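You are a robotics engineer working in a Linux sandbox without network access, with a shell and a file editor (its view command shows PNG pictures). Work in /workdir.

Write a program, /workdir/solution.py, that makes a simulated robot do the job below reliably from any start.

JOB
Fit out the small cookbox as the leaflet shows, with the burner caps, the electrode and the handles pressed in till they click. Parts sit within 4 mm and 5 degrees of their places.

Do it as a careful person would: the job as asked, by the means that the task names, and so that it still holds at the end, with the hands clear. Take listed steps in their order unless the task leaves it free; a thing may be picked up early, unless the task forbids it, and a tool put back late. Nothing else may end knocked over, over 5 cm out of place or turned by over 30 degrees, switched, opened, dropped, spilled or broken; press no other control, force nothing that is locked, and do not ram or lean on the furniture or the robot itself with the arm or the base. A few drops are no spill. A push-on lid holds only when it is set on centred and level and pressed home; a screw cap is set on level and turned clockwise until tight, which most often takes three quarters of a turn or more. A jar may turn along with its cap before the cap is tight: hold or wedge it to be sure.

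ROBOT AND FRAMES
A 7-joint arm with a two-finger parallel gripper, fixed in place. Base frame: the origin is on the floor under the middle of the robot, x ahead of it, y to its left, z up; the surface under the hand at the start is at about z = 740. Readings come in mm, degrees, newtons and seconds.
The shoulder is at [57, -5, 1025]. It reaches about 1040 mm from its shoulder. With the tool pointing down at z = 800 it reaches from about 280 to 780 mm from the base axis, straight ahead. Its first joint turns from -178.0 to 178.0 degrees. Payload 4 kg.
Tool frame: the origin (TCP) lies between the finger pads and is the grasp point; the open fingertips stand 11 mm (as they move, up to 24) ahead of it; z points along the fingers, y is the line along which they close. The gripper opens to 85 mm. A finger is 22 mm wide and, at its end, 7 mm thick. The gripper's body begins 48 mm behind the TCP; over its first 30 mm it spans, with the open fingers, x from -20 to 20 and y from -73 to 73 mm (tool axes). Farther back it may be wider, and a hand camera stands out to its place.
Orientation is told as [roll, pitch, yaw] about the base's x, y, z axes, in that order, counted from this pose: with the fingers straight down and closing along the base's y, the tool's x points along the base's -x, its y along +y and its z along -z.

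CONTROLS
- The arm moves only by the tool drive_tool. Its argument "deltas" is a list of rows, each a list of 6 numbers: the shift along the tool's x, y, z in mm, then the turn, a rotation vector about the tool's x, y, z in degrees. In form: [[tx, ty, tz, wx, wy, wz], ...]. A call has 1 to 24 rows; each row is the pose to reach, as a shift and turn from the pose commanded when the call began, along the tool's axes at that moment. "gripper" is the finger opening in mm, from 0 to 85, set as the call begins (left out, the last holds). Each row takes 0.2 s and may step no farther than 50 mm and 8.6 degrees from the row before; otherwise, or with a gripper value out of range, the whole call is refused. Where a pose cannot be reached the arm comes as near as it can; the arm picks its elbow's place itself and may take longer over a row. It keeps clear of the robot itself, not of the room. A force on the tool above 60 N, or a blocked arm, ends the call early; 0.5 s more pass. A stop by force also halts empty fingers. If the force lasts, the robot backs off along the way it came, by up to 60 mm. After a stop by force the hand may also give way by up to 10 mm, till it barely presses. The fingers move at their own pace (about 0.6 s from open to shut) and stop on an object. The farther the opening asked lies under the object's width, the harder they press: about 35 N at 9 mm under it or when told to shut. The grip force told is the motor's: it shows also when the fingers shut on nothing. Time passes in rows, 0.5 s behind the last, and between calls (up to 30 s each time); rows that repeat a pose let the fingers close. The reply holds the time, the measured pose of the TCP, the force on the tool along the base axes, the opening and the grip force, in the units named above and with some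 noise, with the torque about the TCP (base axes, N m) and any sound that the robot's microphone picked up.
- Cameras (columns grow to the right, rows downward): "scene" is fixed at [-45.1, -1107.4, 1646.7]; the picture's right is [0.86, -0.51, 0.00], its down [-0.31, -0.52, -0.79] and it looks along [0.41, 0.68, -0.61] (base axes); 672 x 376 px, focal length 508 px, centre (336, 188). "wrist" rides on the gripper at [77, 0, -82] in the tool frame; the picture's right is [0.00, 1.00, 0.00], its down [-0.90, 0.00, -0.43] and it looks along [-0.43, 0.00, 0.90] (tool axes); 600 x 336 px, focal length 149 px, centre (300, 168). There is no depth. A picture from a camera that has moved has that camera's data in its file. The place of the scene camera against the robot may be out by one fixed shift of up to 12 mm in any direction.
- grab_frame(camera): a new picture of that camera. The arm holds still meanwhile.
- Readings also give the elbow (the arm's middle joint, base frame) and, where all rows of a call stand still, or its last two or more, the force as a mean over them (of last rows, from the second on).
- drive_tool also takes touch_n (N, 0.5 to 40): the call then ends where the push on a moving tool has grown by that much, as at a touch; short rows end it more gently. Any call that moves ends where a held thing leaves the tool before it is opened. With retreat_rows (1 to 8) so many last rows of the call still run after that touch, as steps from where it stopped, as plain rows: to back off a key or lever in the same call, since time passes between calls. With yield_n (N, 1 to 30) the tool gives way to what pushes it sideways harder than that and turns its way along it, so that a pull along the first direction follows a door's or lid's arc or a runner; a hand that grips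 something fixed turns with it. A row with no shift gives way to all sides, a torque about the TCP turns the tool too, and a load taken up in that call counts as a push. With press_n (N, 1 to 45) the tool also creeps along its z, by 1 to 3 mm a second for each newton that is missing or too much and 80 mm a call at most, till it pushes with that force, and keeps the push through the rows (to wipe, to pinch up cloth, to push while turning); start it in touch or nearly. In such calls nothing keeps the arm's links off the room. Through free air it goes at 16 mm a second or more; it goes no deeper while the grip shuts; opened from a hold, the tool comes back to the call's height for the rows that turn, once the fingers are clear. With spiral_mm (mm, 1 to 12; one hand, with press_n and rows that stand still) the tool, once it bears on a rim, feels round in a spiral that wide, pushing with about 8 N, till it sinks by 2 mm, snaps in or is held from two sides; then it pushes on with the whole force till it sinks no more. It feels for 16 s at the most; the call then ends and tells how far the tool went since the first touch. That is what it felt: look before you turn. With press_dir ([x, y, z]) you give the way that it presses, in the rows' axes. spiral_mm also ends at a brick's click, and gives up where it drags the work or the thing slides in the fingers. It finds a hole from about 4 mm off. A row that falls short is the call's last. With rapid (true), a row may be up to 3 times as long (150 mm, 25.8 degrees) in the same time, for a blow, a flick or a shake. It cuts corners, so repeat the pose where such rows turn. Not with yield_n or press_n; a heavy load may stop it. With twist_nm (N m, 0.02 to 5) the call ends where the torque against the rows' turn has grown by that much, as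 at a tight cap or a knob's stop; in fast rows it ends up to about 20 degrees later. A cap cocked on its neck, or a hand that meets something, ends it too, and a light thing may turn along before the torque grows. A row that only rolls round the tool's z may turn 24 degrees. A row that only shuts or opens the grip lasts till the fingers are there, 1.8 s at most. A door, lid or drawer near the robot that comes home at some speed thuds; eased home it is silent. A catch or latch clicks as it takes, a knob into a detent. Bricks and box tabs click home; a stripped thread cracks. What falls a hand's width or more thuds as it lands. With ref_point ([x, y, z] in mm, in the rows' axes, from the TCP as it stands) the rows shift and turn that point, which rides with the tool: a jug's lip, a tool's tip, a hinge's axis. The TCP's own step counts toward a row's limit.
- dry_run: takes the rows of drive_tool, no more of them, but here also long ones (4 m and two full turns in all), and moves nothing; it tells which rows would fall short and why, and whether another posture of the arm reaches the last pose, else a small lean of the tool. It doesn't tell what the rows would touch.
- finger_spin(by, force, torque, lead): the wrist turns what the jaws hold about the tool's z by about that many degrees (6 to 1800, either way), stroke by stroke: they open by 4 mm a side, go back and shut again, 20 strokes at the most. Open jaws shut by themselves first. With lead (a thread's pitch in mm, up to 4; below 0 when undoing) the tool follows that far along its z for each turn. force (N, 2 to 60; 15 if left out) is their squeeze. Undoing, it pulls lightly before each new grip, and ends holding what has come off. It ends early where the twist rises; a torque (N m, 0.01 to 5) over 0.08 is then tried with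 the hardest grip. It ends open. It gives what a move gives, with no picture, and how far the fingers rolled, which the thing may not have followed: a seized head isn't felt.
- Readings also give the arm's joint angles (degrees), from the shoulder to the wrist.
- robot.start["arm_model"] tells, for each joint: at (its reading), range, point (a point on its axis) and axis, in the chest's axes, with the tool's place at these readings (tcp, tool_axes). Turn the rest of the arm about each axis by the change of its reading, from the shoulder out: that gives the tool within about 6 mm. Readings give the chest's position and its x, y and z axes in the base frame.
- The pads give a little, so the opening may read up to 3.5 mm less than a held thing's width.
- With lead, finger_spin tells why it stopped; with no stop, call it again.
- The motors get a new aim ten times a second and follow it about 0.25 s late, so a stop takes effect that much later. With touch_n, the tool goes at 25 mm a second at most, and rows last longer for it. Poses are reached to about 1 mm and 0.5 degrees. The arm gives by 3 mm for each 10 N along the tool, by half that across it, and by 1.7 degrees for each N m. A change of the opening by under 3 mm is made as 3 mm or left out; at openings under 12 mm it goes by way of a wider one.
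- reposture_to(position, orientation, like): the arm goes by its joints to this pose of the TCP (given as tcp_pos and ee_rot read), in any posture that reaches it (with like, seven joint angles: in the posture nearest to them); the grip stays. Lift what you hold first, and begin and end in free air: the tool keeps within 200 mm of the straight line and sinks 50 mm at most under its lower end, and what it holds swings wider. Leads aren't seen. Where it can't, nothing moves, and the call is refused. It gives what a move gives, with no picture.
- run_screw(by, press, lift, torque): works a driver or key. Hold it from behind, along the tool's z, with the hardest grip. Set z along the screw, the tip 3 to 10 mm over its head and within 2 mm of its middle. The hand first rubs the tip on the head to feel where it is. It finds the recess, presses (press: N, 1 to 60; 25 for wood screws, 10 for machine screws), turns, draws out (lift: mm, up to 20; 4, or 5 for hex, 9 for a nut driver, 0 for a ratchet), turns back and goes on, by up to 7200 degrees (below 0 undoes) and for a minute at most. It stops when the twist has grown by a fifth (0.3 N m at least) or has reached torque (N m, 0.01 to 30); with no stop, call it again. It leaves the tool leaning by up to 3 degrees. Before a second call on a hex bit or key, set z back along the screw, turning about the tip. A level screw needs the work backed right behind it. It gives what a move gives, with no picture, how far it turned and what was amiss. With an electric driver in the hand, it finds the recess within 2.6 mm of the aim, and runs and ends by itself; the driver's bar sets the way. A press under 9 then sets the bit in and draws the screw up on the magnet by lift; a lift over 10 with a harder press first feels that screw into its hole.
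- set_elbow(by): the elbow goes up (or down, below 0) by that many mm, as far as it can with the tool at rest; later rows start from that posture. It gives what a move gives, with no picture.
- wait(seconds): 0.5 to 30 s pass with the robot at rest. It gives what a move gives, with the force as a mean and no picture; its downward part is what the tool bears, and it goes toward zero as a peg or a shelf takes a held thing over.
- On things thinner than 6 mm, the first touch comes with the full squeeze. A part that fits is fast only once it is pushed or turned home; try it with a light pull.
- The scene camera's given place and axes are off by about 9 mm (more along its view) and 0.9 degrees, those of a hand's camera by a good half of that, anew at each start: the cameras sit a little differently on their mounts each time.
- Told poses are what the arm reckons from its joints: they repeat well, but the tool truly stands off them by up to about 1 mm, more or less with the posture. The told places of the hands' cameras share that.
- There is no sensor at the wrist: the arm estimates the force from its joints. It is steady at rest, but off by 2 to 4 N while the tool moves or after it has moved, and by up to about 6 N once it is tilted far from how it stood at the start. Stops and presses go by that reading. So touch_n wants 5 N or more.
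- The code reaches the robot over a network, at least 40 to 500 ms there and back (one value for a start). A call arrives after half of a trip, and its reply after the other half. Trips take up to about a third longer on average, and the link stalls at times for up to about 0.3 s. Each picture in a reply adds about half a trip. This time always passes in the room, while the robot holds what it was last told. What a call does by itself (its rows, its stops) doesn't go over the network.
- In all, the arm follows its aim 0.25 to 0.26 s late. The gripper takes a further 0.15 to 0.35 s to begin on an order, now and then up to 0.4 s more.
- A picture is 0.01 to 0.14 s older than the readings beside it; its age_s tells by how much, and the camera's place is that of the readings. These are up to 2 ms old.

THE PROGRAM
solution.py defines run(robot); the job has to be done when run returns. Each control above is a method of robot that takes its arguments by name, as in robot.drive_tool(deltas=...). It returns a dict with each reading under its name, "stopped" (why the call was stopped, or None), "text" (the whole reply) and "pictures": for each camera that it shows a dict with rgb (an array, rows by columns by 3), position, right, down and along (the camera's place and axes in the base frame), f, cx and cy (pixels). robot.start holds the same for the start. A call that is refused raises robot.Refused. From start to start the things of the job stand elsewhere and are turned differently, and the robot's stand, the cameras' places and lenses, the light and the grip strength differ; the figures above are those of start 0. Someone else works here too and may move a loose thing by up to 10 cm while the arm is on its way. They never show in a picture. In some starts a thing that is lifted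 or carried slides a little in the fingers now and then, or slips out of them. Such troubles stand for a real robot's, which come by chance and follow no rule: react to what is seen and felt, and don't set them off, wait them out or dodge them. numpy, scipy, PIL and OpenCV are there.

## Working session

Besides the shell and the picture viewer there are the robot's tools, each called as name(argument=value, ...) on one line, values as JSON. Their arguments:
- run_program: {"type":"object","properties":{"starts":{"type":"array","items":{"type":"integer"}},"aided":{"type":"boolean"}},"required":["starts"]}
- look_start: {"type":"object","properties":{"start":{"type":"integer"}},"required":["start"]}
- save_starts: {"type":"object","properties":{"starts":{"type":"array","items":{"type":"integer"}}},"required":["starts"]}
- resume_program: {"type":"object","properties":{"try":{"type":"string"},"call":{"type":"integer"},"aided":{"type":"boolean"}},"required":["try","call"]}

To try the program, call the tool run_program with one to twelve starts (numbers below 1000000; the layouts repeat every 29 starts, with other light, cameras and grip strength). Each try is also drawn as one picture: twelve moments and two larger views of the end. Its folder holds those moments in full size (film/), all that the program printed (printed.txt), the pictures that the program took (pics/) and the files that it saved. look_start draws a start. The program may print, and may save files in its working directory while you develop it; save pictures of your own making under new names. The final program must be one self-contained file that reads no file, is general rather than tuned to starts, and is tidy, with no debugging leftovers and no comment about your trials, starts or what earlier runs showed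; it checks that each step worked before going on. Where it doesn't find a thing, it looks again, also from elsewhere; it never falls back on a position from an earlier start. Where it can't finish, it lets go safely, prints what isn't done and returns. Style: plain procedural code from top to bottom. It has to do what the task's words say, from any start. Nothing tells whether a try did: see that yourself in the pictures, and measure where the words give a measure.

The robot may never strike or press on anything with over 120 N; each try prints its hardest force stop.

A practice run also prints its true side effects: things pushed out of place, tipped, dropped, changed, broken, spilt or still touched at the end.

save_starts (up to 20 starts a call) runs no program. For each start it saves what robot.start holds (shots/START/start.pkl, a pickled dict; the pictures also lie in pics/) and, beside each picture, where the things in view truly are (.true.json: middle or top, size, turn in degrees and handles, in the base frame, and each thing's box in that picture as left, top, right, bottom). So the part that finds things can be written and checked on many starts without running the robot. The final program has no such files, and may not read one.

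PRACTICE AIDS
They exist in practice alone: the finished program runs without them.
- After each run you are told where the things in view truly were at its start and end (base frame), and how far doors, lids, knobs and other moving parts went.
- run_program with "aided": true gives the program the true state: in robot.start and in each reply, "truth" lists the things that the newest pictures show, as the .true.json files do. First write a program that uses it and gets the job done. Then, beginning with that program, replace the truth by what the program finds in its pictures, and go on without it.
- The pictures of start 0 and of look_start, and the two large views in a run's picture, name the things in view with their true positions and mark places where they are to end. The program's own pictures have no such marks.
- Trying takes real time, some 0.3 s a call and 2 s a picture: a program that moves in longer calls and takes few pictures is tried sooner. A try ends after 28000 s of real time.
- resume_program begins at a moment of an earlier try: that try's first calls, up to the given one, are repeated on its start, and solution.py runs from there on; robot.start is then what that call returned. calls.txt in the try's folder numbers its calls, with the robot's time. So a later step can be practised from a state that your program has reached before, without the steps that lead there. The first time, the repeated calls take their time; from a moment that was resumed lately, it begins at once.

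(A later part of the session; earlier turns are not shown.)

```bash
cd /workdir && ls && wc -l src/*.py && cat src/a_core.py src/b_shapes.py
```

```text
base.py
box2.pkl
boxes.pkl
cal.pkl
collect.py
det.sh
dimfit.py
ed.py
exp.py
exph.py
fitbox2.py
fitpad.py
fitparts.py
lst.py
mont.py
off.py
old
pics
runs
shots
solution.py
src
start0
t1.py
t2.py
t3.py
t4.py
t5.py
v
  186 src/a_core.py
  172 src/b_shapes.py
  159 src/c_vision.py
   16 src/d_find.py
  223 src/e_parts.py
  756 total
"""Fits out the small cookbox: burners, caps, tube, electrode, tents, grates and handles.

Poses are 4x4 matrices in the base frame; lengths are in mm and angles in degrees.
"""
from functools import cache
from itertools import product
from types import SimpleNamespace

import cv2
import numpy as np
from numpy.linalg import inv, norm
from scipy.spatial import ConvexHull
from scipy.spatial.transform import Rotation

S = SimpleNamespace()                       # all that is known about the robot and the table

DOWN = np.diag([-1.0, 1.0, -1.0, 1.0])      # fingers straight down, closing along y
UPPER_ARM, FOREARM, HAND = 420.8, 314.4, 309.5
CONTRAST = np.array([[0.33, 1.5, 0], [0.34, -1.5, -1.5], [0.33, 0, 1.5]])      # rgb to light, red, blue
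CELL = 2
PLAN = np.moveaxis(np.mgrid[-420:420:CELL, -680:680:CELL, :1][..., 0], 0, -1)    # map cells around the cookbox
POSE_NOISE = np.diag(np.square([0.35, 0.35, 0.35, 0.2, 0.2, 0.2]))


# ---------------------------------------------------------------- poses

def shift(x=0.0, y=0.0, z=0.0):
    pose = np.eye(4)
    pose[:3, 3] = x, y, z
    return pose


def turn(x=0.0, y=0.0, z=0.0):
    """The rotation by this rotation vector."""
    pose = np.eye(4)
    pose[:3, :3] = cv2.Rodrigues(np.radians([x, y, z], dtype=float))[0]
    return pose


def rotvec(pose):
    return Rotation.from_matrix(pose[..., :3, :3]).as_rotvec(degrees=True)


def apply(pose, points):
    """Points carried by one pose or by a stack of poses."""
    points = np.asarray(points, float)
    place = pose[..., :3, 3] if points.ndim == 1 else pose[..., None, :3, 3]
    return points @ np.swapaxes(pose[..., :3, :3], -1, -2) + place


def nudged(pose, step):
    """The pose shifted by step[:3] and turned in place by step[3:], in the outer axes."""
    result = turn(*step[3:]) @ pose
    result[:3, 3] = pose[:3, 3] + step[:3]
    return result


def between(start, end):
    """The step that nudges one pose into the other."""
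    return np.r_[end[:3, 3] - start[:3, 3], rotvec(end @ inv(start))]


def around(pose, axes=np.eye(4), **ranges):
    """A stack of poses near this one: x, y, z shift along the axes, roll, pitch, yaw turn about them.

    Each range is (extent either way, step).
    """
    values = [np.arange(-extent, extent + step / 2, step)
              for extent, step in (ranges.get(name, (0, 1)) for name in ("x", "y", "z", "roll", "pitch", "yaw"))]
    shifts, turns = (np.array(list(product(*three))) @ axes[:3, :3].T for three in (values[:3], values[3:]))
    poses = np.repeat([turn(*angles) @ pose for angles in turns], len(shifts), axis=0)
    poses[:, :3, 3] = pose[:3, 3] + np.tile(shifts, (len(turns), 1))
    return poses


def wrapped(angle):
    return (angle + 180) % 360 - 180


def unit(vectors):
    return vectors / np.maximum(norm(vectors, axis=-1, keepdims=True), 1e-9)


def lean_and_yaw(pose):
    """Splits a rotation into a yaw followed by a lean about a level axis."""
    axis = np.cross([0, 0, 1], pose[:3, 2])
    lean = unit(axis) * np.degrees(np.arctan2(norm(axis), pose[2, 2]))
    level = turn(*-lean) @ pose
    return lean, np.degrees(np.arctan2(level[1, 0], level[0, 0]))


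# ---------------------------------------------------------------- the arm

def bearing(points):
    """Direction and level distance from the shoulder."""
    d = np.asarray(points)[..., :2] - S.shoulder[:2]
    return np.degrees(np.arctan2(d[..., 1], d[..., 0])), norm(d, axis=-1)


def arm_cost(poses):
    """How awkward tool poses are with the elbow up; infinite where they are out of reach."""
    along = poses[:, :3, 2]
    wrist = poses[:, :3, 3] - HAND * along - S.shoulder
    span = norm(wrist, axis=1)
    fold = (span ** 2 + FOREARM ** 2 - UPPER_ARM ** 2) / (2 * span * FOREARM)
    slope = np.arcsin(wrist[:, 2] / span) - np.arccos(np.clip(fold, -1, 1))
    outward = unit(wrist * [1, 1, 0])
    forearm = outward * np.cos(slope)[:, None] + np.outer(np.sin(slope), [0, 0, 1])
    bend = np.degrees(np.arccos(np.clip((forearm * along).sum(1), -1, 1)))
    side = np.cross([0, 0, 1], outward)
    hinge = np.cross(forearm, along)
    hinge = hinge * np.sign((hinge * side).sum(1))[:, None] + 0.5 * side
    roll = np.degrees(np.arctan2((hinge * poses[:, :3, 0]).sum(1), -(hinge * poses[:, :3, 1]).sum(1)))
    cost = (roll / 160) ** 2 + np.maximum(abs(roll) - 150, 0) / 4
    cost += np.maximum(span - 705, 0) / 10 + np.maximum(275 - span, 0) / 12
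    return np.where((span > 251) & (span < 727) & (bend < 113), cost, np.inf)


def read(reply, aim=None):
    """Takes in a reply and updates the estimate of the pose that the arm is commanded to."""
    S.reply = reply
    S.tool = shift(*reply["tcp_pos"])
    S.tool[:3, :3] = Rotation.from_euler("xyz", reply["ee_rot"], degrees=True).as_matrix()
    S.tool = S.tool @ DOWN
    S.gap = reply["finger_gap"]
    S.heard += " ".join(line for line in reply["text"].splitlines() if line.startswith("heard"))
    miss = np.zeros(6) if aim is None else between(aim, S.tool)
    if aim is None or reply["stopped"] or norm(miss[:3]) > 6 or norm(miss[3:]) > 3:
        S.aim, S.doubt = S.tool, POSE_NOISE
        return False
    lever = np.eye(6)
    lever[:3, 3:] = np.radians(np.cross(np.eye(3), aim[:3, 3] - S.aim[:3, 3]).T)
    doubt = lever @ S.doubt @ lever.T + 0.01 * POSE_NOISE
    gain = doubt @ inv(doubt + POSE_NOISE * (1 + (norm(reply["ft_force"]) / 6) ** 4))
    S.aim, S.doubt = nudged(aim, gain @ miss), doubt - gain @ doubt
    return True


def rows_for(poses):
    steps = [inv(S.aim) @ pose for pose in poses]
    return [np.r_[step[:3, 3], rotvec(step)].tolist() for step in steps]


def drive(poses, **options):
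    """Runs through the poses, one per row. True if the arm got to the last of them."""
    for first in range(0, len(poses), 24):
        part = poses[first:first + 24]
        if not read(S.robot.drive_tool(deltas=rows_for(part), **options), part[-1]):
            return False
    return True


def line(start, end, step=40.0):
    change = between(start, end)
    count = int(max(norm(change[:3]) / step, norm(change[3:]) / 7)) + 1
    return [nudged(start, change * (k + 1) / count) for k in range(count)]


def move(goal, step=40.0, **options):
    return drive(line(S.aim, goal, step), **options)


def set_gap(gap):
    drive([S.aim] * 2, gripper=float(np.clip(gap, 0, 85)))


def swing(start, goal):
    """Poses from start to goal that turn the hand the way round that its last joint allows."""
    (lean0, yaw0), (lean1, yaw1) = lean_and_yaw(start @ DOWN), lean_and_yaw(goal @ DOWN)
    middle0, middle1 = (bearing(apply(pose, [0, 0, -HAND]))[0] - 180 for pose in (start, goal))
    roll = S.reply["joint angles"][6]
    yaw0 = middle0 + roll + wrapped(yaw0 - middle0 - roll)
    yaw1 = middle1 + wrapped(yaw1 - middle1)
    way = goal[:3, 3] - start[:3, 3]
    count = int(max(norm(way) / 38, np.hypot(yaw1 - yaw0, norm(lean1 - lean0)) / 6.8)) + 1
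    nearest = min(260, bearing(start[:3, 3])[1], bearing(goal[:3, 3])[1])
    poses = []
    for part in np.arange(1, count + 1) / count:
        place = start[:3, 3] + part * way
        out = place[:2] - S.shoulder[:2]
        place[:2] += unit(out) * max(0, nearest - norm(out))
        lean, yaw = lean0 + part * (lean1 - lean0), yaw0 + part * (yaw1 - yaw0)
        poses.append(shift(*place) @ turn(*lean) @ turn(z=yaw) @ DOWN)
    return poses


# ---------------------------------------------------------------- shapes, as unions of convex solids

def block(x0, x1, y0, y1, z0, z1):
    return np.array(list(product((x0, x1), (y0, y1), (z0, z1))), float)


def ring(x, y, radius, z, sides=20):
    angles = np.arange(sides) * 2 * np.pi / sides
    return np.c_[x + radius * np.cos(angles), y + radius * np.sin(angles), np.full(sides, z)]


def oblong(x0, x1, y0, y1, z):
    return np.array([[x0, y0, z], [x1, y0, z], [x1, y1, z], [x0, y1, z]], float)


def post(x, y, radius, z0, z1):
    return np.r_[ring(x, y, radius, z0), ring(x, y, radius, z1)]


def rod(y, z, radius, x0, x1):
    return post(y, z, radius, x0, x1)[:, [2, 0, 1]]


def rounded(corners, radius):
    ball = np.concatenate([ring(0, 0, np.cos(a), np.sin(a), 12) for a in np.radians(range(-90, 91, 30))])
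    core = corners - radius * np.sign(corners - corners.mean(0))
    return np.unique((core[:, None] + radius * ball).reshape(-1, 3).round(6), axis=0)


def make_shape(solids, marks=(), spacing=2.5):
    """Face planes, edge samples and skin samples of solids; marks are outlines on upward faces."""
    planes, edges, skin = [], [], []
    for corners in solids:
        hull = ConvexHull(corners)
        normals = hull.equations[:, :3]
        planes.append(np.unique(hull.equations.round(5), axis=0))
        for i, triangle in enumerate(corners[hull.simplices]):
            n = int(np.ptp(triangle, axis=0).max() / spacing) + 1
            a, b = np.triu_indices(n + 1)
            skin.append(np.c_[a, b - a, n - b] @ triangle / n)
            edges += [(*np.delete(triangle, k, 0), normals[i], normals[j])
                      for k, j in enumerate(hull.neighbors[i]) if j > i and normals[i] @ normals[j] < 0.9999]
    for mark in marks:
        edges += [(a, b, (0, 0, 1), (0, 0, 0.5)) for a, b in zip(mark, np.roll(mark, 1, 0))]
    samples = []
    for a, b, left, right in edges:
        n = max(1, int(norm(b - a) / spacing))
        samples += [(a + (b - a) * (k + 0.5) / n, (b - a) / n, left, right) for k in range(n)]
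    points, along, left, right = np.array(samples).swapaxes(0, 1)
    corners = np.concatenate(solids)
    skin = np.concatenate([corners, points, *skin])
    skin = skin[np.unique((skin / spacing / 1.5).round(), axis=0, return_index=True)[1]]
    return SimpleNamespace(solids=solids, planes=planes, corners=corners, skin=skin, points=points, along=along,
                           left=left, right=right, sharp=(left * right).sum(1) < 0.8,
                           radius=norm(corners, axis=1).max())


def box_shape():
    """The cookbox: origin on the table under its middle, x to its back, y to its left."""
    solids = [block(-108.5, 108.5, -139.5, 139.5, 10.7, 14.6), post(-42.1, 0, 9.7, 14, 26.2)]
    marks = [ring(-42.1, 0, 3.8, 26.2)]
    for s in (1, -1):
        solids += [block(s * 104.4, s * 108.5, -139.5, 139.5, 10.7, 89.7),      # walls
                   block(-108.5, 108.5, s * 135.8, s * 139.5, 10.7, 89.7),
                   rod(s * 106.3, 89.7, 2.5, -139.5, 139.5)[:, [1, 0, 2]],      # rim
                   rod(s * 137.5, 89.7, 2.5, -108.5, 108.5),
                   block(-36, 36, s * 139.5, s * 166.2, 67.5, 77.6),            # handle bracket
                   block(s * 87.8, s * 104.4, -135.8, 135.8, 48.5, 52.5),       # tent ledge
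                   block(-104.4, 104.4, s * 128.4, s * 135.8, 75.6, 80.7),      # grate ledges
                   block(s * 99.5, s * 104.4, -135.8, 135.8, 75.6, 80.7),
                   block(57.3, 80.2, s * 60.5, s * 83.7, 14, 35.1),             # post and peg
                   post(68.5, s * 72, 2.2, 35, 48.5),
                   block(-75.9, -68.3, s * 59, s * 85, 14, 25.2),               # beds of cradle and fork
                   block(12.5, 27.3, s * 33.2, s * 38.8, 14, 29.7)]
        marks.append(oblong(-25.2, 25.2, s * 152, s * 158.4, 77.6))
        for t in (1, -1):
            solids += [block(-75.9, -68.3, s * 72 + t * 13.1, s * 72 + t * 17.7, 14, 41.6),
                       block(19.9 + t * 7.4, 19.9 + t * 11.7, s * 33.2, s * 38.8, 14, 39)]
            solids += [block(s * 89.4, s * 104.4, t * y - 1.5, t * y + 1.5, 52, 60.7) for y in (25.2, 46.8, 97.3)]
    return make_shape(solids, marks, 4)


@cache
def hand_shape(gap):
    """The gripper with its linkage, camera and wrist, in the tool frame."""
    half, tip = gap / 2, fingertip(gap)
    crank = np.arcsin(37 / 57.5) - np.arcsin((half - 5.7) / 57.5)
    inner, outer = (half + 7.5, tip - 44.5), (half + 25.5, tip - 51)
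    knuckle = (30.6 + 31.5 * np.cos(crank) + 3.8 * np.sin(crank), -83.5 + 31.5 * np.sin(crank) - 3.8 * np.cos(crank))
    links = (([inner, (half + 6, tip - 22)], 5.5, 8), ([inner, outer], 5.5, 13.5),
             ([inner, (13.2, -77.5)], 6, 19.5), ([outer, knuckle, (30.6, -83.5)], 6.5, 13.5))
    finger = [block(-11, 11, half, half + 7.5, tip - 38, tip)]
    finger += [np.concatenate([rod(y, z, radius, -width, width) for y, z in joints]) for joints, radius, width in links]
    body = [np.r_[oblong(-22, 22, -14, 14, -56), post(0, 0, 39, -66, -150)],
            post(0, 0, 48, -150, -350), block(40, 98, -22, 22, -73, -135)]
    return make_shape(finger + [solid * [1, -1, 1] for solid in finger] + body, spacing=4)


def pads_shape(gap):
    """The finger pads as the camera sees them, with their rounded tips and the brackets behind them."""
    half, tip = gap / 2, fingertip(gap)
    ends = [post(x, tip - 4.5, 4.5, half, half + 6.5)[:, [0, 2, 1]] for x in (-6.5, 6.5)]
    finger = [np.concatenate([*ends, oblong(-11, 11, half, half + 6.5, tip - 37)]),
              np.r_[oblong(-8, 8, half + 6, half + 8, tip - 11), block(-8, 8, half + 6, half + 12.5, tip - 19, tip - 44)]]
    return make_shape(finger + [solid * [1, -1, 1] for solid in finger], spacing=1.5)


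def fingertip(gap):
    """How far the fingertips stand ahead of the TCP."""
    return np.sqrt(57.5 ** 2 - (gap / 2 - 5.7) ** 2) - 33


def crossing(planes, origins, ways):
    """Where lines enter and leave a convex solid; they miss it where entry lies beyond exit."""
    rate = ways @ planes[:, :3].T
    at = -(origins @ planes[:, :3].T + planes[:, 3] + 0.05) / np.where(abs(rate) < 1e-9, 1e-9, rate)
    return np.where(rate < -1e-9, at, -1e9).max(-1), np.where(rate < -1e-9, 1e9, at).min(-1)


SHAPES = {
    "box": box_shape(),
    "burner": make_shape(
        [np.r_[rod(0, 0, 11.4, -82.5, -58), rod(0, 0, 9, -52, -52)], np.r_[rod(0, 0, 8.3, -52.5, 46), rod(0, 0, 3, 56, 56)],
         block(52.3, 82.3, -10.8, 10.8, -1.5, 1.6)], [ring(70.8, 0, 3.5, 1.6)]),
    "cap": make_shape([post(0, 0, 8, -8.75, 8.75)]),
    "tube": make_shape([block(-58.5, 58.5, -6, 6, -7, 7)]),
    "electrode": make_shape(
        [np.r_[post(0, 0, 7, -10.8, 9.2), ring(0, 0, 5, 12.7)], post(0, 0, 3.8, -20, -10), post(0, 0, 1, 12, 20)]),
    "tent": make_shape(
        [np.array([(x, s * y, z) for x in (-98, 98) for y, z in ((0, 12.5), (0, 9.5), (22.7, -11), (21.2, -12.4))])
         for s in (1, -1)]),
    "grate": make_shape(
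        [block(s * 98, s * 102.5, -66.5, 66.5, -5, 5) for s in (1, -1)]
        + [block(-99, 99, y - 2.5, y + 2.5, -5, 5) for y in 25.6 * np.arange(-2.5, 3)], spacing=4),
    "handle": make_shape([rounded(block(-45, 45, -10, 10, -6, 17), 4.7), block(-25, 25, -2.75, 2.75, -17, -5)]),
    "handle rack": make_shape(
        [block(-158, 158, -22.3, 22.3, 0, 17.2)], [oblong(x - 26, x + 26, -2.9, 2.9, 17.2) for x in (-81.7, 77.5)], 4),
    "burner rack": make_shape(
        [block(-63, 63, -45.5, 45.5, 0, 4.2)] + [block(x - 5, x + 5, -45.5, 45.5, 4, 10) for x in (-47, 37)]
        + [block(x - 5, x + 5, *y, 4, 20.5) for x in (-47, 37) for y in ((-45.5, -36.5), (-17.3, 17.3), (36.5, 45.5))]),
}


SHELL = make_shape([block(-110, 110, -141, 141, 5, 92), block(-36, 36, -167, 167, 67, 78)], spacing=50)
ON_SIDE = shift(z=10) @ turn(x=90)

# For each kind: how many there are, their colour and the height at which it shows best, how far off
# their height may be, the fit that is beyond doubt, and the ways in which they come to rest.
KINDS = {kind: SimpleNamespace(count=count, colour=colour, height=height, rise=rise, sure=sure, rests=rests)
         for kind, count, colour, height, rise, sure, rests in (
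    ("grate", 2, "black", 6, 0.02, 0.36, [shift(z=5)]),
    ("tent", 3, "glossy", 6, 0.02, 0.4, [shift(z=12.4), shift(z=9) @ turn(x=135), shift(z=9) @ turn(x=-135)]),
    ("burner", 2, "steel", 15, 4.5, 0.33, [shift(z=10.5) @ turn(z=yaw) @ turn(y=0.8) for yaw in (0, 180)]),
    ("handle", 2, "black", 15, 4.5, 0.48, [shift(z=17), ON_SIDE, turn(z=180) @ ON_SIDE, shift(z=17) @ turn(x=180)]),
    ("handle rack", 1, "wood", 15, 0.02, 0.3, [turn(z=yaw) for yaw in (0, 180)]),
    ("burner rack", 1, "wood", 6, 0.02, 0.27, [turn(z=yaw) for yaw in range(0, 360, 90)]),
    ("tube", 1, "copper", 6, 4.5, 0.35, [shift(z=7)]),
    ("cap", 2, "brass", 6, 4.5, 0.35,
     [shift(z=8.75)] + [shift(z=-2) @ turn(z=yaw) @ ON_SIDE for yaw in range(0, 180, 45)]),
    ("electrode", 1, "white", 30, 4.5, 0.26,
     [shift(z=20)] + [shift(z=-3) @ turn(z=yaw) @ ON_SIDE for yaw in range(0, 360, 45)]))}

# The steps of the leaflet: each kind's places in the cookbox, and the turn after which a part is the same again.
LEAFLET = {"burner": ([shift(-2.3, y, 37.5) for y in (72, -72)], 360),
           "cap": ([shift(68.5, y, 48) for y in (72, -72)], 30),
           "tube": ([shift(19.9, 0, 37) @ turn(z=90)], 180),
           "electrode": ([shift(-42.1, 0, 37)], 30),
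           "tent": ([shift(0, y, 65.5) for y in (0, 72, -72)], 180),
           "grate": ([shift(0, y, 86.5) for y in (67.5, -67.5)], 180),
           "handle": ([shift(0, y, 83) for y in (155.2, -155.2)], 180)}
```

```bash
cd /workdir && cat src/c_vision.py src/d_find.py
```

```text
# ---------------------------------------------------------------- pictures

def make_thing(kind, pose):
    return SimpleNamespace(kind=kind, shape=SHAPES[kind], pose=pose, seat=None, score=0)


def make_view(picture):
    told = shift(*picture["position"])
    told[:3, :3] = Rotation.from_matrix(np.c_[picture["right"], picture["down"], picture["along"]]).as_matrix()
    return SimpleNamespace(told=told, tool=S.tool, gap=S.gap, focal=picture["f"], clear=None,
                           middle=np.array([picture["cx"], picture["cy"]]) - 0.5,
                           rgb=cv2.GaussianBlur(picture["rgb"].astype(np.float32), (0, 0), 0.6))


def photo():
    view = make_view(S.robot.grab_frame(camera="wrist")["pictures"]["wrist"])
    mask_hand(view)
    return view


def project(view, points):
    """Pixel places of points; those behind the camera land far outside the picture."""
    seen = apply(inv(view.told @ S.mount), points)
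    depth = seen[..., 2:]
    return np.where(depth > 5, view.focal * seen[..., :2] / np.maximum(depth, 5) + view.middle, -999)


def sample(image, pixels, method=cv2.INTER_LINEAR):
    """Values of an image at pixel places."""
    count = pixels.size // 2
    values = cv2.remap(image, np.resize(pixels.astype(np.float32), (count // 256 + 1, 256, 2)), None, method)
    return values.reshape(-1, *image.shape[2:])[:count].reshape(pixels.shape[:-1] + image.shape[2:])


def paint(image, pixels, value, margin=0):
    """Fills the convex hull of some pixel places, widened by a margin."""
    outline = cv2.convexHull(pixels.round().astype(np.int32))
    cv2.fillConvexPoly(image, outline, value)
    cv2.polylines(image, [outline], True, value, max(1, 2 * margin))


def mask_hand(view, margin=2):
    """Notes which pixels of a view the gripper leaves clear."""
    view.clear = np.zeros(view.rgb.shape[:2], np.uint8)
    view.clear[3:-3, 3:-3] = 1
    for solid in hand_shape(round(view.gap)).solids[:-2]:
        pixels = project(view, apply(view.tool, np.maximum(solid, [-99, -99, -72])))
        paint(view.clear, pixels[pixels[:, 1] > 0], 0, margin)


def in_sight(view, points, others):
    """Which points lie in the picture and are hidden neither by the gripper nor by other things."""
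    seen = sample(view.clear, project(view, points), cv2.INTER_NEAREST) > 0
    for other in others:
        local = apply(inv(other.pose), points[seen])
        ways = unit((inv(other.pose) @ view.told @ S.mount)[:3, 3] - local)
        near = np.flatnonzero(norm(np.cross(local, ways), axis=1) < other.shape.radius)
        free = np.ones(len(local), bool)
        for planes in other.shape.planes:
            enter, leave = crossing(planes, local[near], ways[near])
            hit = np.maximum(enter, 0.3) < leave
            free[near[hit]], near = False, near[~hit]
        seen[seen] = free
    return seen


# ---------------------------------------------------------------- fitting shapes to edges

def shown_edges(thing, view, others, outline):
    """Indices of the edge samples that a view shows; with outline, only those against the background."""
    shape = thing.shape
    ways = unit((inv(thing.pose) @ view.told @ S.mount)[:3, 3] - shape.points)
    left, right = (ways * shape.left).sum(1) > 0, (ways * shape.right).sum(1) > 0
    index = np.flatnonzero((left != right) | (left & right & shape.sharp & (not outline)))
    for planes in shape.planes if outline else ():
        enter, leave = crossing(planes, shape.points[index], ways[index])
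        index = index[enter > leave]
    return index[in_sight(view, apply(thing.pose, shape.points[index]), [thing, *others])]


def match_edges(thing, view, index, reach):
    """Looks across each edge sample for the picture's edge, up to reach pixels away.

    Gives the points, the pixels by which they move per mm, the offsets found and their weights.
    """
    points = apply(thing.pose, thing.shape.points[index])
    pixels = project(view, points)
    rates = project(view, points[:, None] + 0.01 * np.eye(3)) * 100 - 100 * pixels[:, None]
    along = np.einsum("ni,nij->nj", thing.shape.along[index] @ thing.pose[:3, :3].T, rates)
    length, along = norm(along, axis=1), unit(along)
    across = along[:, ::-1] * [1, -1]
    steps = np.arange(-reach - 1, reach + 1.01, 0.5)
    lines = pixels[:, None] + steps[:, None] * across[:, None]
    strips = [sample(view.rgb, lines + side * along[:, None], cv2.INTER_CUBIC) / S.table_colour @ CONTRAST
              for side in (-0.7, 0.7)]
    profile = (strips[0] + strips[1]) / 2
    slope = norm(profile[:, 2:] - profile[:, :-2], axis=2)
    before, here, after = slope[:, :-2], slope[:, 1:-1], slope[:, 2:]
    askew = norm(strips[0] - strips[1], axis=2)[:, 2:-2]
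    light = np.maximum(profile[:, 2:-2, 0], 0) + 0.15
    strength = (here > before) * (here >= after) * (here - 0.5 * askew) / light
    best = np.arange(len(index)), (strength * light ** 0.6 * np.exp(-1.1 * (steps[2:-2] / reach) ** 2)).argmax(1)
    fine = 0.25 * (before - after)[best] / np.minimum((before - 2 * here + after)[best], -1e-6)
    return SimpleNamespace(points=points, rates=np.einsum("nij,nj->ni", rates, across), length=np.minimum(length, 4) / 2,
                           offsets=steps[2:-2][best[1]] + np.clip(fine, -0.25, 0.25),
                           weights=np.clip((strength[best] - 0.025) / 0.12, 0, 1))


def fit(thing, views, spread, reaches=(3, 2, 1.5), others=(), axes=np.eye(4), trust=0):
    """Moves a thing till its edges match the views, and returns the share of them that is borne out.

    spread tells how far it may be off, as shifts along and turns about the given axes.
    With trust, the camera mount is corrected too, and the views count that much toward it.
    """
    prior = np.diag(1 / np.square([*spread, *[1e-4] * 6]))
    if trust:
        prior[6:, 6:] = S.mount_certainty / trust
    moved = np.zeros(12)
    for reach in reaches:
        rows, matches = [], []
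        for view in views:
            index = shown_edges(thing, view, others, reach > 3)
            if len(index):
                match, lens = match_edges(thing, view, index, reach), view.told @ S.mount
                swings = [np.radians(np.cross(match.points - pose[:3, 3], match.rates)) for pose in (thing.pose, lens)]
                rows.append(np.c_[match.rates @ axes[:3, :3], swings[0] @ axes[:3, :3],
                                  -match.rates @ lens[:3, :3], -swings[1] @ lens[:3, :3]])
                matches.append((match.offsets, match.weights, match.length))
        if not rows:
            return 0.0
        rows, (offsets, weights, length) = np.concatenate(rows), np.concatenate(matches, axis=1)
        step = np.zeros(12)
        for scale in reach * np.array([1, 0.6, 0.4, 0.3, 0.25, 0.25, 0.25]):
            weighted = rows.T * weights * length / (1 + ((offsets - rows @ step) / scale) ** 2)
            step = np.linalg.solve(weighted @ rows + prior, weighted @ offsets - prior @ moved)
        moved += step
        thing.pose = nudged(thing.pose, (step[:6].reshape(2, 3) @ axes[:3, :3].T).ravel())
        S.mount = S.mount @ nudged(np.eye(4), step[6:] * bool(trust))
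    if trust:
        S.mount_certainty = trust * inv(inv(weighted @ rows + prior)[6:, 6:])
    return np.average(weights * np.exp(-((offsets - rows @ step) / 0.9) ** 2), weights=length)


def scan(thing, views, poses, others=(), outline=True):
    """Puts a thing at whichever of these nearby poses lays its edges best on those of the views."""
    score = np.zeros(len(poses))
    for view in views:
        index = shown_edges(thing, view, others, outline)
        index = index[::len(index) // (150 if outline else 400) + 1]
        if len(index):
            points, along = thing.shape.points[index], thing.shape.along[index]
            pixels = project(view, apply(poses, points))
            across = unit(project(view, apply(poses, points + along)) - pixels)[..., ::-1] * [1.5, -1.5]
            left, right = (sample(view.rgb, pixels + side) / S.table_colour @ CONTRAST for side in (across, -across))
            contrast = norm(left - right, axis=2) / (left[..., 0] + right[..., 0] + 0.3)
            score += (np.tanh(4 * contrast) * sample(view.clear, pixels, cv2.INTER_NEAREST)).sum(1)
    thing.pose = poses[score.argmax()] if score.any() else thing.pose


def calibrate_on_fingers(views):
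    """Finds how the camera sits on its mount from the open fingers, which stay put in all these views."""
    still = SimpleNamespace(**vars(views[0]))
    offsets = [between(inv(still.tool) @ still.told, inv(view.tool) @ view.told) for view in views]
    S.camera = nudged(inv(still.tool) @ still.told, np.mean(offsets, axis=0))
    still.told, still.clear = S.camera, np.ones_like(still.clear)
    still.rgb = np.percentile([view.rgb for view in views], 80, axis=0).astype(np.float32)
    pads = SimpleNamespace(shape=pads_shape(still.gap), pose=np.eye(4))
    links = SimpleNamespace(shape=make_shape(hand_shape(round(still.gap)).solids[3:9:5]), pose=np.eye(4))
    S.mount, S.mount_certainty = np.eye(4), np.diag(1 / np.square([5, 5, 6, 0.5, 0.5, 0.5]))
    scan(pads, [still], around(pads.pose, S.camera, x=(14, 2), y=(14, 2), z=(24, 3)), [links])
    scan(pads, [still], around(pads.pose, S.camera, x=(3, 1), y=(3, 1), z=(4, 1)), [links])
    S.mount, pads.pose = inv(pads.pose @ S.camera) @ S.camera, np.eye(4)
    return fit(pads, [still], [1e-4] * 6, (3, 2, 1.5, 1.5), [links], trust=4)
```

```bash
cd /workdir && cat src/e_parts.py
```

```text
# ---------------------------------------------------------------- finding things

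def tints(rgb):
    """How much colours look like each material (0: not, 1: fully), judged against the table's colour."""
    red, light, blue = np.moveaxis(np.log((np.maximum(rgb, 0) + 8) / (S.table_colour + 8)), -1, 0)
    red, blue = red - light, blue - light
    shares = {"black": (-light - 0.35) / 0.55,
              "grey": np.minimum((blue - 0.02) / 0.06, (-light - 0.2) / 0.25),
              "steel": np.minimum((blue - 0.02) / 0.06, (light + 1.1) / 0.3),
              "white": np.minimum(blue / 0.09, (light + 0.6) / 0.3),
              "copper": (red + 0.3 * np.minimum(blue, 0) - 0.07) / 0.12,
              "brass": (-blue - red - 0.1) / 0.2,
              "wood": np.minimum((red - 0.3 * blue) / 0.08, (0.7 - red + blue) / 0.1),
              "paper": np.maximum(blue - 0.02, -blue - 0.14) / 0.07}
    shares["glossy"] = np.maximum(shares["black"], np.minimum(shares["steel"], 0.8))
    return {name: np.clip(share, -0.4, 1.4).astype(np.float32) for name, share in shares.items()}


def disc(radius):
    return cv2.getStructuringElement(cv2.MORPH_ELLIPSE, (2 * radius + 1, 2 * radius + 1))


def on_plan(pose, points):
    """Column and row of points on the map of the table."""
    return (apply(inv(S.frame) @ pose, points) - PLAN[0, 0])[..., 1::-1] / CELL


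def shell():
    """The cookbox as a plain solid, which is all that matters for things outside it."""
    return SimpleNamespace(shape=SHELL, pose=S.box.pose)


def in_box(pose):
    return (abs((inv(S.box.pose) @ pose)[:2, 3]) < (105, 136)).all()


def neighbours(thing):
    """The things that may hide this one."""
    near = [other for other in S.things if other is not thing
            and norm(other.pose[:3, 3] - thing.pose[:3, 3]) < other.shape.radius + thing.shape.radius + 30]
    return near + [S.box if in_box(thing.pose) else shell()]


def overhead(views, height):
    """The map of the table at some height, as each cell's three best views show it, and where it is seen."""
    points = apply(S.frame, PLAN + [0, 0, height])
    coarse = points[1::2, 1::2].reshape(-1, 3)
    weights = np.zeros((len(views) + 2, len(coarse)))
    for view, weight in zip(views, weights):
        ways = view.told[:3, 3] - coarse
        weight += ways[:, 2] / (ways * ways).sum(1)
        weight[weight < 1 / 700] = 0
        weight[weight > 0] *= in_sight(view, coarse[weight > 0], [shell()])
    order = np.argsort(-weights, axis=0)[:3]
    weights = np.take_along_axis(weights, order, 0)
    order = np.where(weights[0] > 0, np.where(weights > 0.45 * weights[0], order, order[0]), -1)
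    order = order.reshape(3, len(points) // 2, -1).repeat(2, 1).repeat(2, 2)
    colours = np.full((3, *points.shape), S.table_colour, np.float32)
    for k, view in enumerate(views):
        cells = np.nonzero(order == k)
        colours[cells] = sample(view.rgb, project(view, points[cells[1:]]))
    return colours, order[0] >= 0


def map_table(views):
    """Notes where the table top extends, and where tall things stand on it behind the cookbox."""
    colours = cv2.blur(overhead(views, 0)[0].mean(0), (3, 3))
    x, y = PLAN[..., 0], PLAN[..., 1]
    along_x, along_y = (norm(step, axis=2) for step in np.gradient(np.log(colours + 8) @ CONTRAST, axis=(0, 1)))
    front = x[(np.percentile(along_x, 35, axis=1) * (x[:, 0] < -130) * (x[:, 0] > -400)).argmax(), 0]
    ends = np.percentile(along_y[(x[:, 0] > front) & (x[:, 0] < 100)], 20, axis=0)
    right, left = (y[0, (ends * (side * y[0] > 450)).argmax()] for side in (-1, 1))
    S.top = np.uint8((x > front) & (y > right) & (y < left))
    tall = cv2.morphologyEx(np.uint8((tints(colours)["paper"] > 0.5) & (x > 120)), cv2.MORPH_CLOSE, disc(2))
    tall = cv2.dilate(cv2.morphologyEx(tall & S.top, cv2.MORPH_OPEN, np.ones((33, 33))), np.ones((3, 13)))
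    depth = CELL * np.cumsum(np.maximum.accumulate(tall), axis=0)
    S.tall = np.where((y < right - 40) | (y > left + 40), 900, np.minimum(3 * depth, 270))


def best_matches(tint, free, room, shape, rest, count):
    """Spots in some room on the table where the top view of a shape covers a tint and has none around it."""
    size = int(shape.radius / CELL) + 6
    layers = np.float32([tint * free, free])
    best, best_yaw = np.zeros(tint.shape), np.zeros(tint.shape)
    for yaw in np.linspace(0, 180, int(shape.radius / 6) * 2 if shape.radius > 30 else 1, endpoint=False):
        inside = np.zeros((2 * size + 1, 2 * size + 1), np.float32)
        for solid in shape.solids:
            paint(inside, apply(turn(z=yaw) @ rest, solid)[:, 1::-1] / CELL + size, 1)
        rim = cv2.dilate(inside, disc(4)) - inside
        (fill, shown), (spill, beside) = ([cv2.filter2D(layer, -1, part / part.sum()) for layer in layers]
                                          for part in (inside, rim))
        score = (fill - shown * spill / (beside + 0.01)) * np.minimum(1.5 * beside, 1) * room
        best_yaw[score > best], best = yaw, np.maximum(score, best)
    spots = []
    while len(spots) < count and best.max() > 0.2:
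        cell = np.unravel_index(best.argmax(), best.shape)
        spots.append(S.frame @ shift(*PLAN[cell]) @ turn(z=best_yaw[cell]))
        paint(best, on_plan(spots[-1] @ rest, shape.corners), 0, 3)
    return spots


def view_worth(thing, view):
    """The share of a thing that a view shows, over its distance in dm."""
    skin = apply(thing.pose, thing.shape.skin[::len(thing.shape.skin) // 60 + 1])
    others = [other for other in neighbours(thing) if other.shape.radius > 150]
    return (100 * in_sight(view, skin, others) / norm(skin - view.told[:3, 3], axis=1)).mean()


def best_views(thing, views, least=0.11):
    worth = np.array([view_worth(thing, view) for view in views])
    return [views[k] for k in np.argsort(-worth)[:4] if worth[k] > least]


def colour_share(thing, views):
    """How well the colour of its kind fills a thing's outline."""
    colour, others = KINDS[thing.kind].colour, neighbours(thing)
    core = np.concatenate([solid.mean(0) + share * (solid - solid.mean(0))
                           for solid in thing.shape.solids for share in (0.2, 0.45, 0.7)])
    core, shares = apply(thing.pose, core), [0]
    for view in views:
        shares += list(tints(sample(view.rgb, project(view, core[in_sight(view, core, others)])))[colour])
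    return np.clip(shares, 0, 1).mean()


def refit(thing, views, rise=None, tilt=0.05):
    """Fits a thing that lies about right, and scores how well the views bear it out."""
    spread = (5, 5, rise or KINDS[thing.kind].rise, tilt, tilt, 5)
    support = fit(thing, views, spread, (3, 2, 1.5), neighbours(thing))
    thing.score = support * colour_share(thing, views) / KINDS[thing.kind].sure * (1 if thing.pose[2, 2] > 0.5 else 0.88)
    return thing


def settle(kind, spot, views):
    """The thing near this spot on the table, in whichever of its rests the views bear out best."""
    rise, swivel = KINDS[kind].rise, min(20, 350 / SHAPES[kind].radius)
    ranges = dict(x=(15, 3), y=(9, 3), z=(rise, 4.5), yaw=(swivel, swivel / 2))
    if "rack" in kind:
        ranges = dict(x=(36, 3), y=(30, 3))
        spot = spot @ turn(z=-wrapped(4 * lean_and_yaw(inv(S.frame) @ spot)[1]) / 4)
    tries = [make_thing(kind, spot @ shift(z=rise) @ rest) for rest in KINDS[kind].rests]
    views = best_views(tries[0], views)
    for thing in tries:
        scan(thing, views, around(thing.pose, spot, **ranges), neighbours(thing), outline="rack" not in kind)
    return max((refit(thing, views) for thing in tries), key=lambda thing: thing.score)


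def update_things(views):
    """Checks the loose things that the views show well, and looks in them for those that are missing."""
    maps = cache(lambda height: overhead(views, height))
    for kind, facts in KINDS.items():
        found = [thing for thing in S.things if thing.kind == kind and not thing.seat and best_views(thing, views, 0.3)]
        S.things = [thing for thing in S.things if not any(thing is other for other in found)]
        found = [refit(thing, best_views(thing, views)) for thing in found]
        count = facts.count - sum(thing.kind == kind for thing in S.things)
        if sum(thing.score > 1 for thing in found) < count:
            colours, seen = maps(facts.height)
            free = np.uint8(seen)
            for thing in S.things:
                if thing.score > 0.7 and ("rack" not in thing.kind or "rack" in kind):
                    paint(free, on_plan(thing.pose, thing.shape.corners), 0, 0 if "rack" in kind else 2)
            room = S.top & cv2.erode(np.uint8(S.tall == 0), disc(3 + facts.height // 2))
            for place in S.mistaken.get(kind, ()):
                paint(room, on_plan(place, SHAPES[kind].corners), 0, 4)
            tint = np.average(np.sort(tints(colours)[facts.colour], axis=0), 0, (2, 2, 1))
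            for spot in best_matches(tint, free, room, SHAPES[kind], facts.rests[0], count + min(len(views), 7)):
                if sum(thing.score > 1 for thing in distinct(found)) < count:
                    found.append(settle(kind, spot, views))
        S.things += [thing for thing in distinct(found)[:count] if thing.score > 0.35]


def distinct(things):
    """These things, the best first, without those that take up the room of a better one."""
    kept = []
    for thing in sorted(things, key=lambda thing: -thing.score):
        points = apply(thing.pose, 0.7 * thing.shape.skin[::5])
        inside = np.zeros(len(points), bool)
        for other in kept + [other for other in S.things if other.score > 0.7 and "rack" not in other.kind + thing.kind]:
            inside |= (abs(apply(inv(other.pose), points)) < other.shape.corners.max(0) + [1, 1, 10]).all(1)
        if inside.mean() < 0.3:
            kept.append(thing)
    return kept


def slot_roll(thing, views):
    """By how much a burner or the tube is rolled further than its pose has it, going by its row of slots."""
    rolls, along = np.arange(-180, 180, 5), np.arange(-42, 42, 0.75)
    normals = np.c_[0 * rolls, -np.sin(np.radians(rolls)), np.cos(np.radians(rolls))]
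    points = apply(thing.pose, (9 if thing.kind == "burner" else 7) * normals[:, None] + np.outer(along, [1, 0, 0]))
    waves = np.exp(2j * np.pi * np.outer(along, 1 / np.arange(4.4, 6.6, 0.1)))
    ripple, total = np.zeros(len(rolls)), np.full(len(rolls), 8.0)
    for view in views:
        facing = (unit(view.told[:3, 3] - points) * (normals @ thing.pose[:3, :3].T)[:, None]).sum(2)
        weights = np.maximum(facing - 0.2, 0) * in_sight(view, points.reshape(-1, 3), neighbours(thing)).reshape(facing.shape)
        light = np.log(sample(view.rgb, project(view, points)).mean(2) + 8)
        ripple += abs((weights * (light - cv2.blur(light, (9, 1)))) @ waves).max(1)
        total += weights.sum(1)
    ripple /= total
    peak = np.maximum(ripple - 0.5 * ripple.max(), 0) @ np.exp(1j * np.radians(rolls))
    return np.angle(peak, deg=True), ripple.max()


def study(part, views):
    """Refines the pose of a part from close views: its tilt, and which way its slots face."""
    tilted = make_thing(part.kind, part.pose)
    if part.shape.radius > 30:
        level = turn(z=np.degrees(np.arctan2(part.pose[1, 0], part.pose[0, 0])))
        scan(tilted, views, around(part.pose, level, x=(6, 3), y=(3, 1.5), z=(6, 2), pitch=(12, 3)), neighbours(part))
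    S.things = [thing for thing in S.things if thing is not part]
    refit(tilted, views, 3, 6)
    tilt = norm(between(part.pose, tilted.pose)[3:5])
    if tilted.score > 1.08 * refit(part, views).score and tilt > 200 / part.shape.radius:
        part.pose, part.score = tilted.pose, tilted.score
    if part.kind == "burner":
        for _ in range(2):
            roll, ripple = slot_roll(part, views)
            part.pose = part.pose @ turn(x=roll if ripple > 0.008 else 180 * (part.pose[2, 2] > 0))
            refit(part, views, 2, 2)
    if part.kind == "tube":
        roll, ripple = slot_roll(part, views)
        part.pose = part.pose @ turn(x=90 * round(roll / 90) if ripple > 0.008 else 180 * (part.pose[2, 2] > 0))
    S.things.append(part)
```

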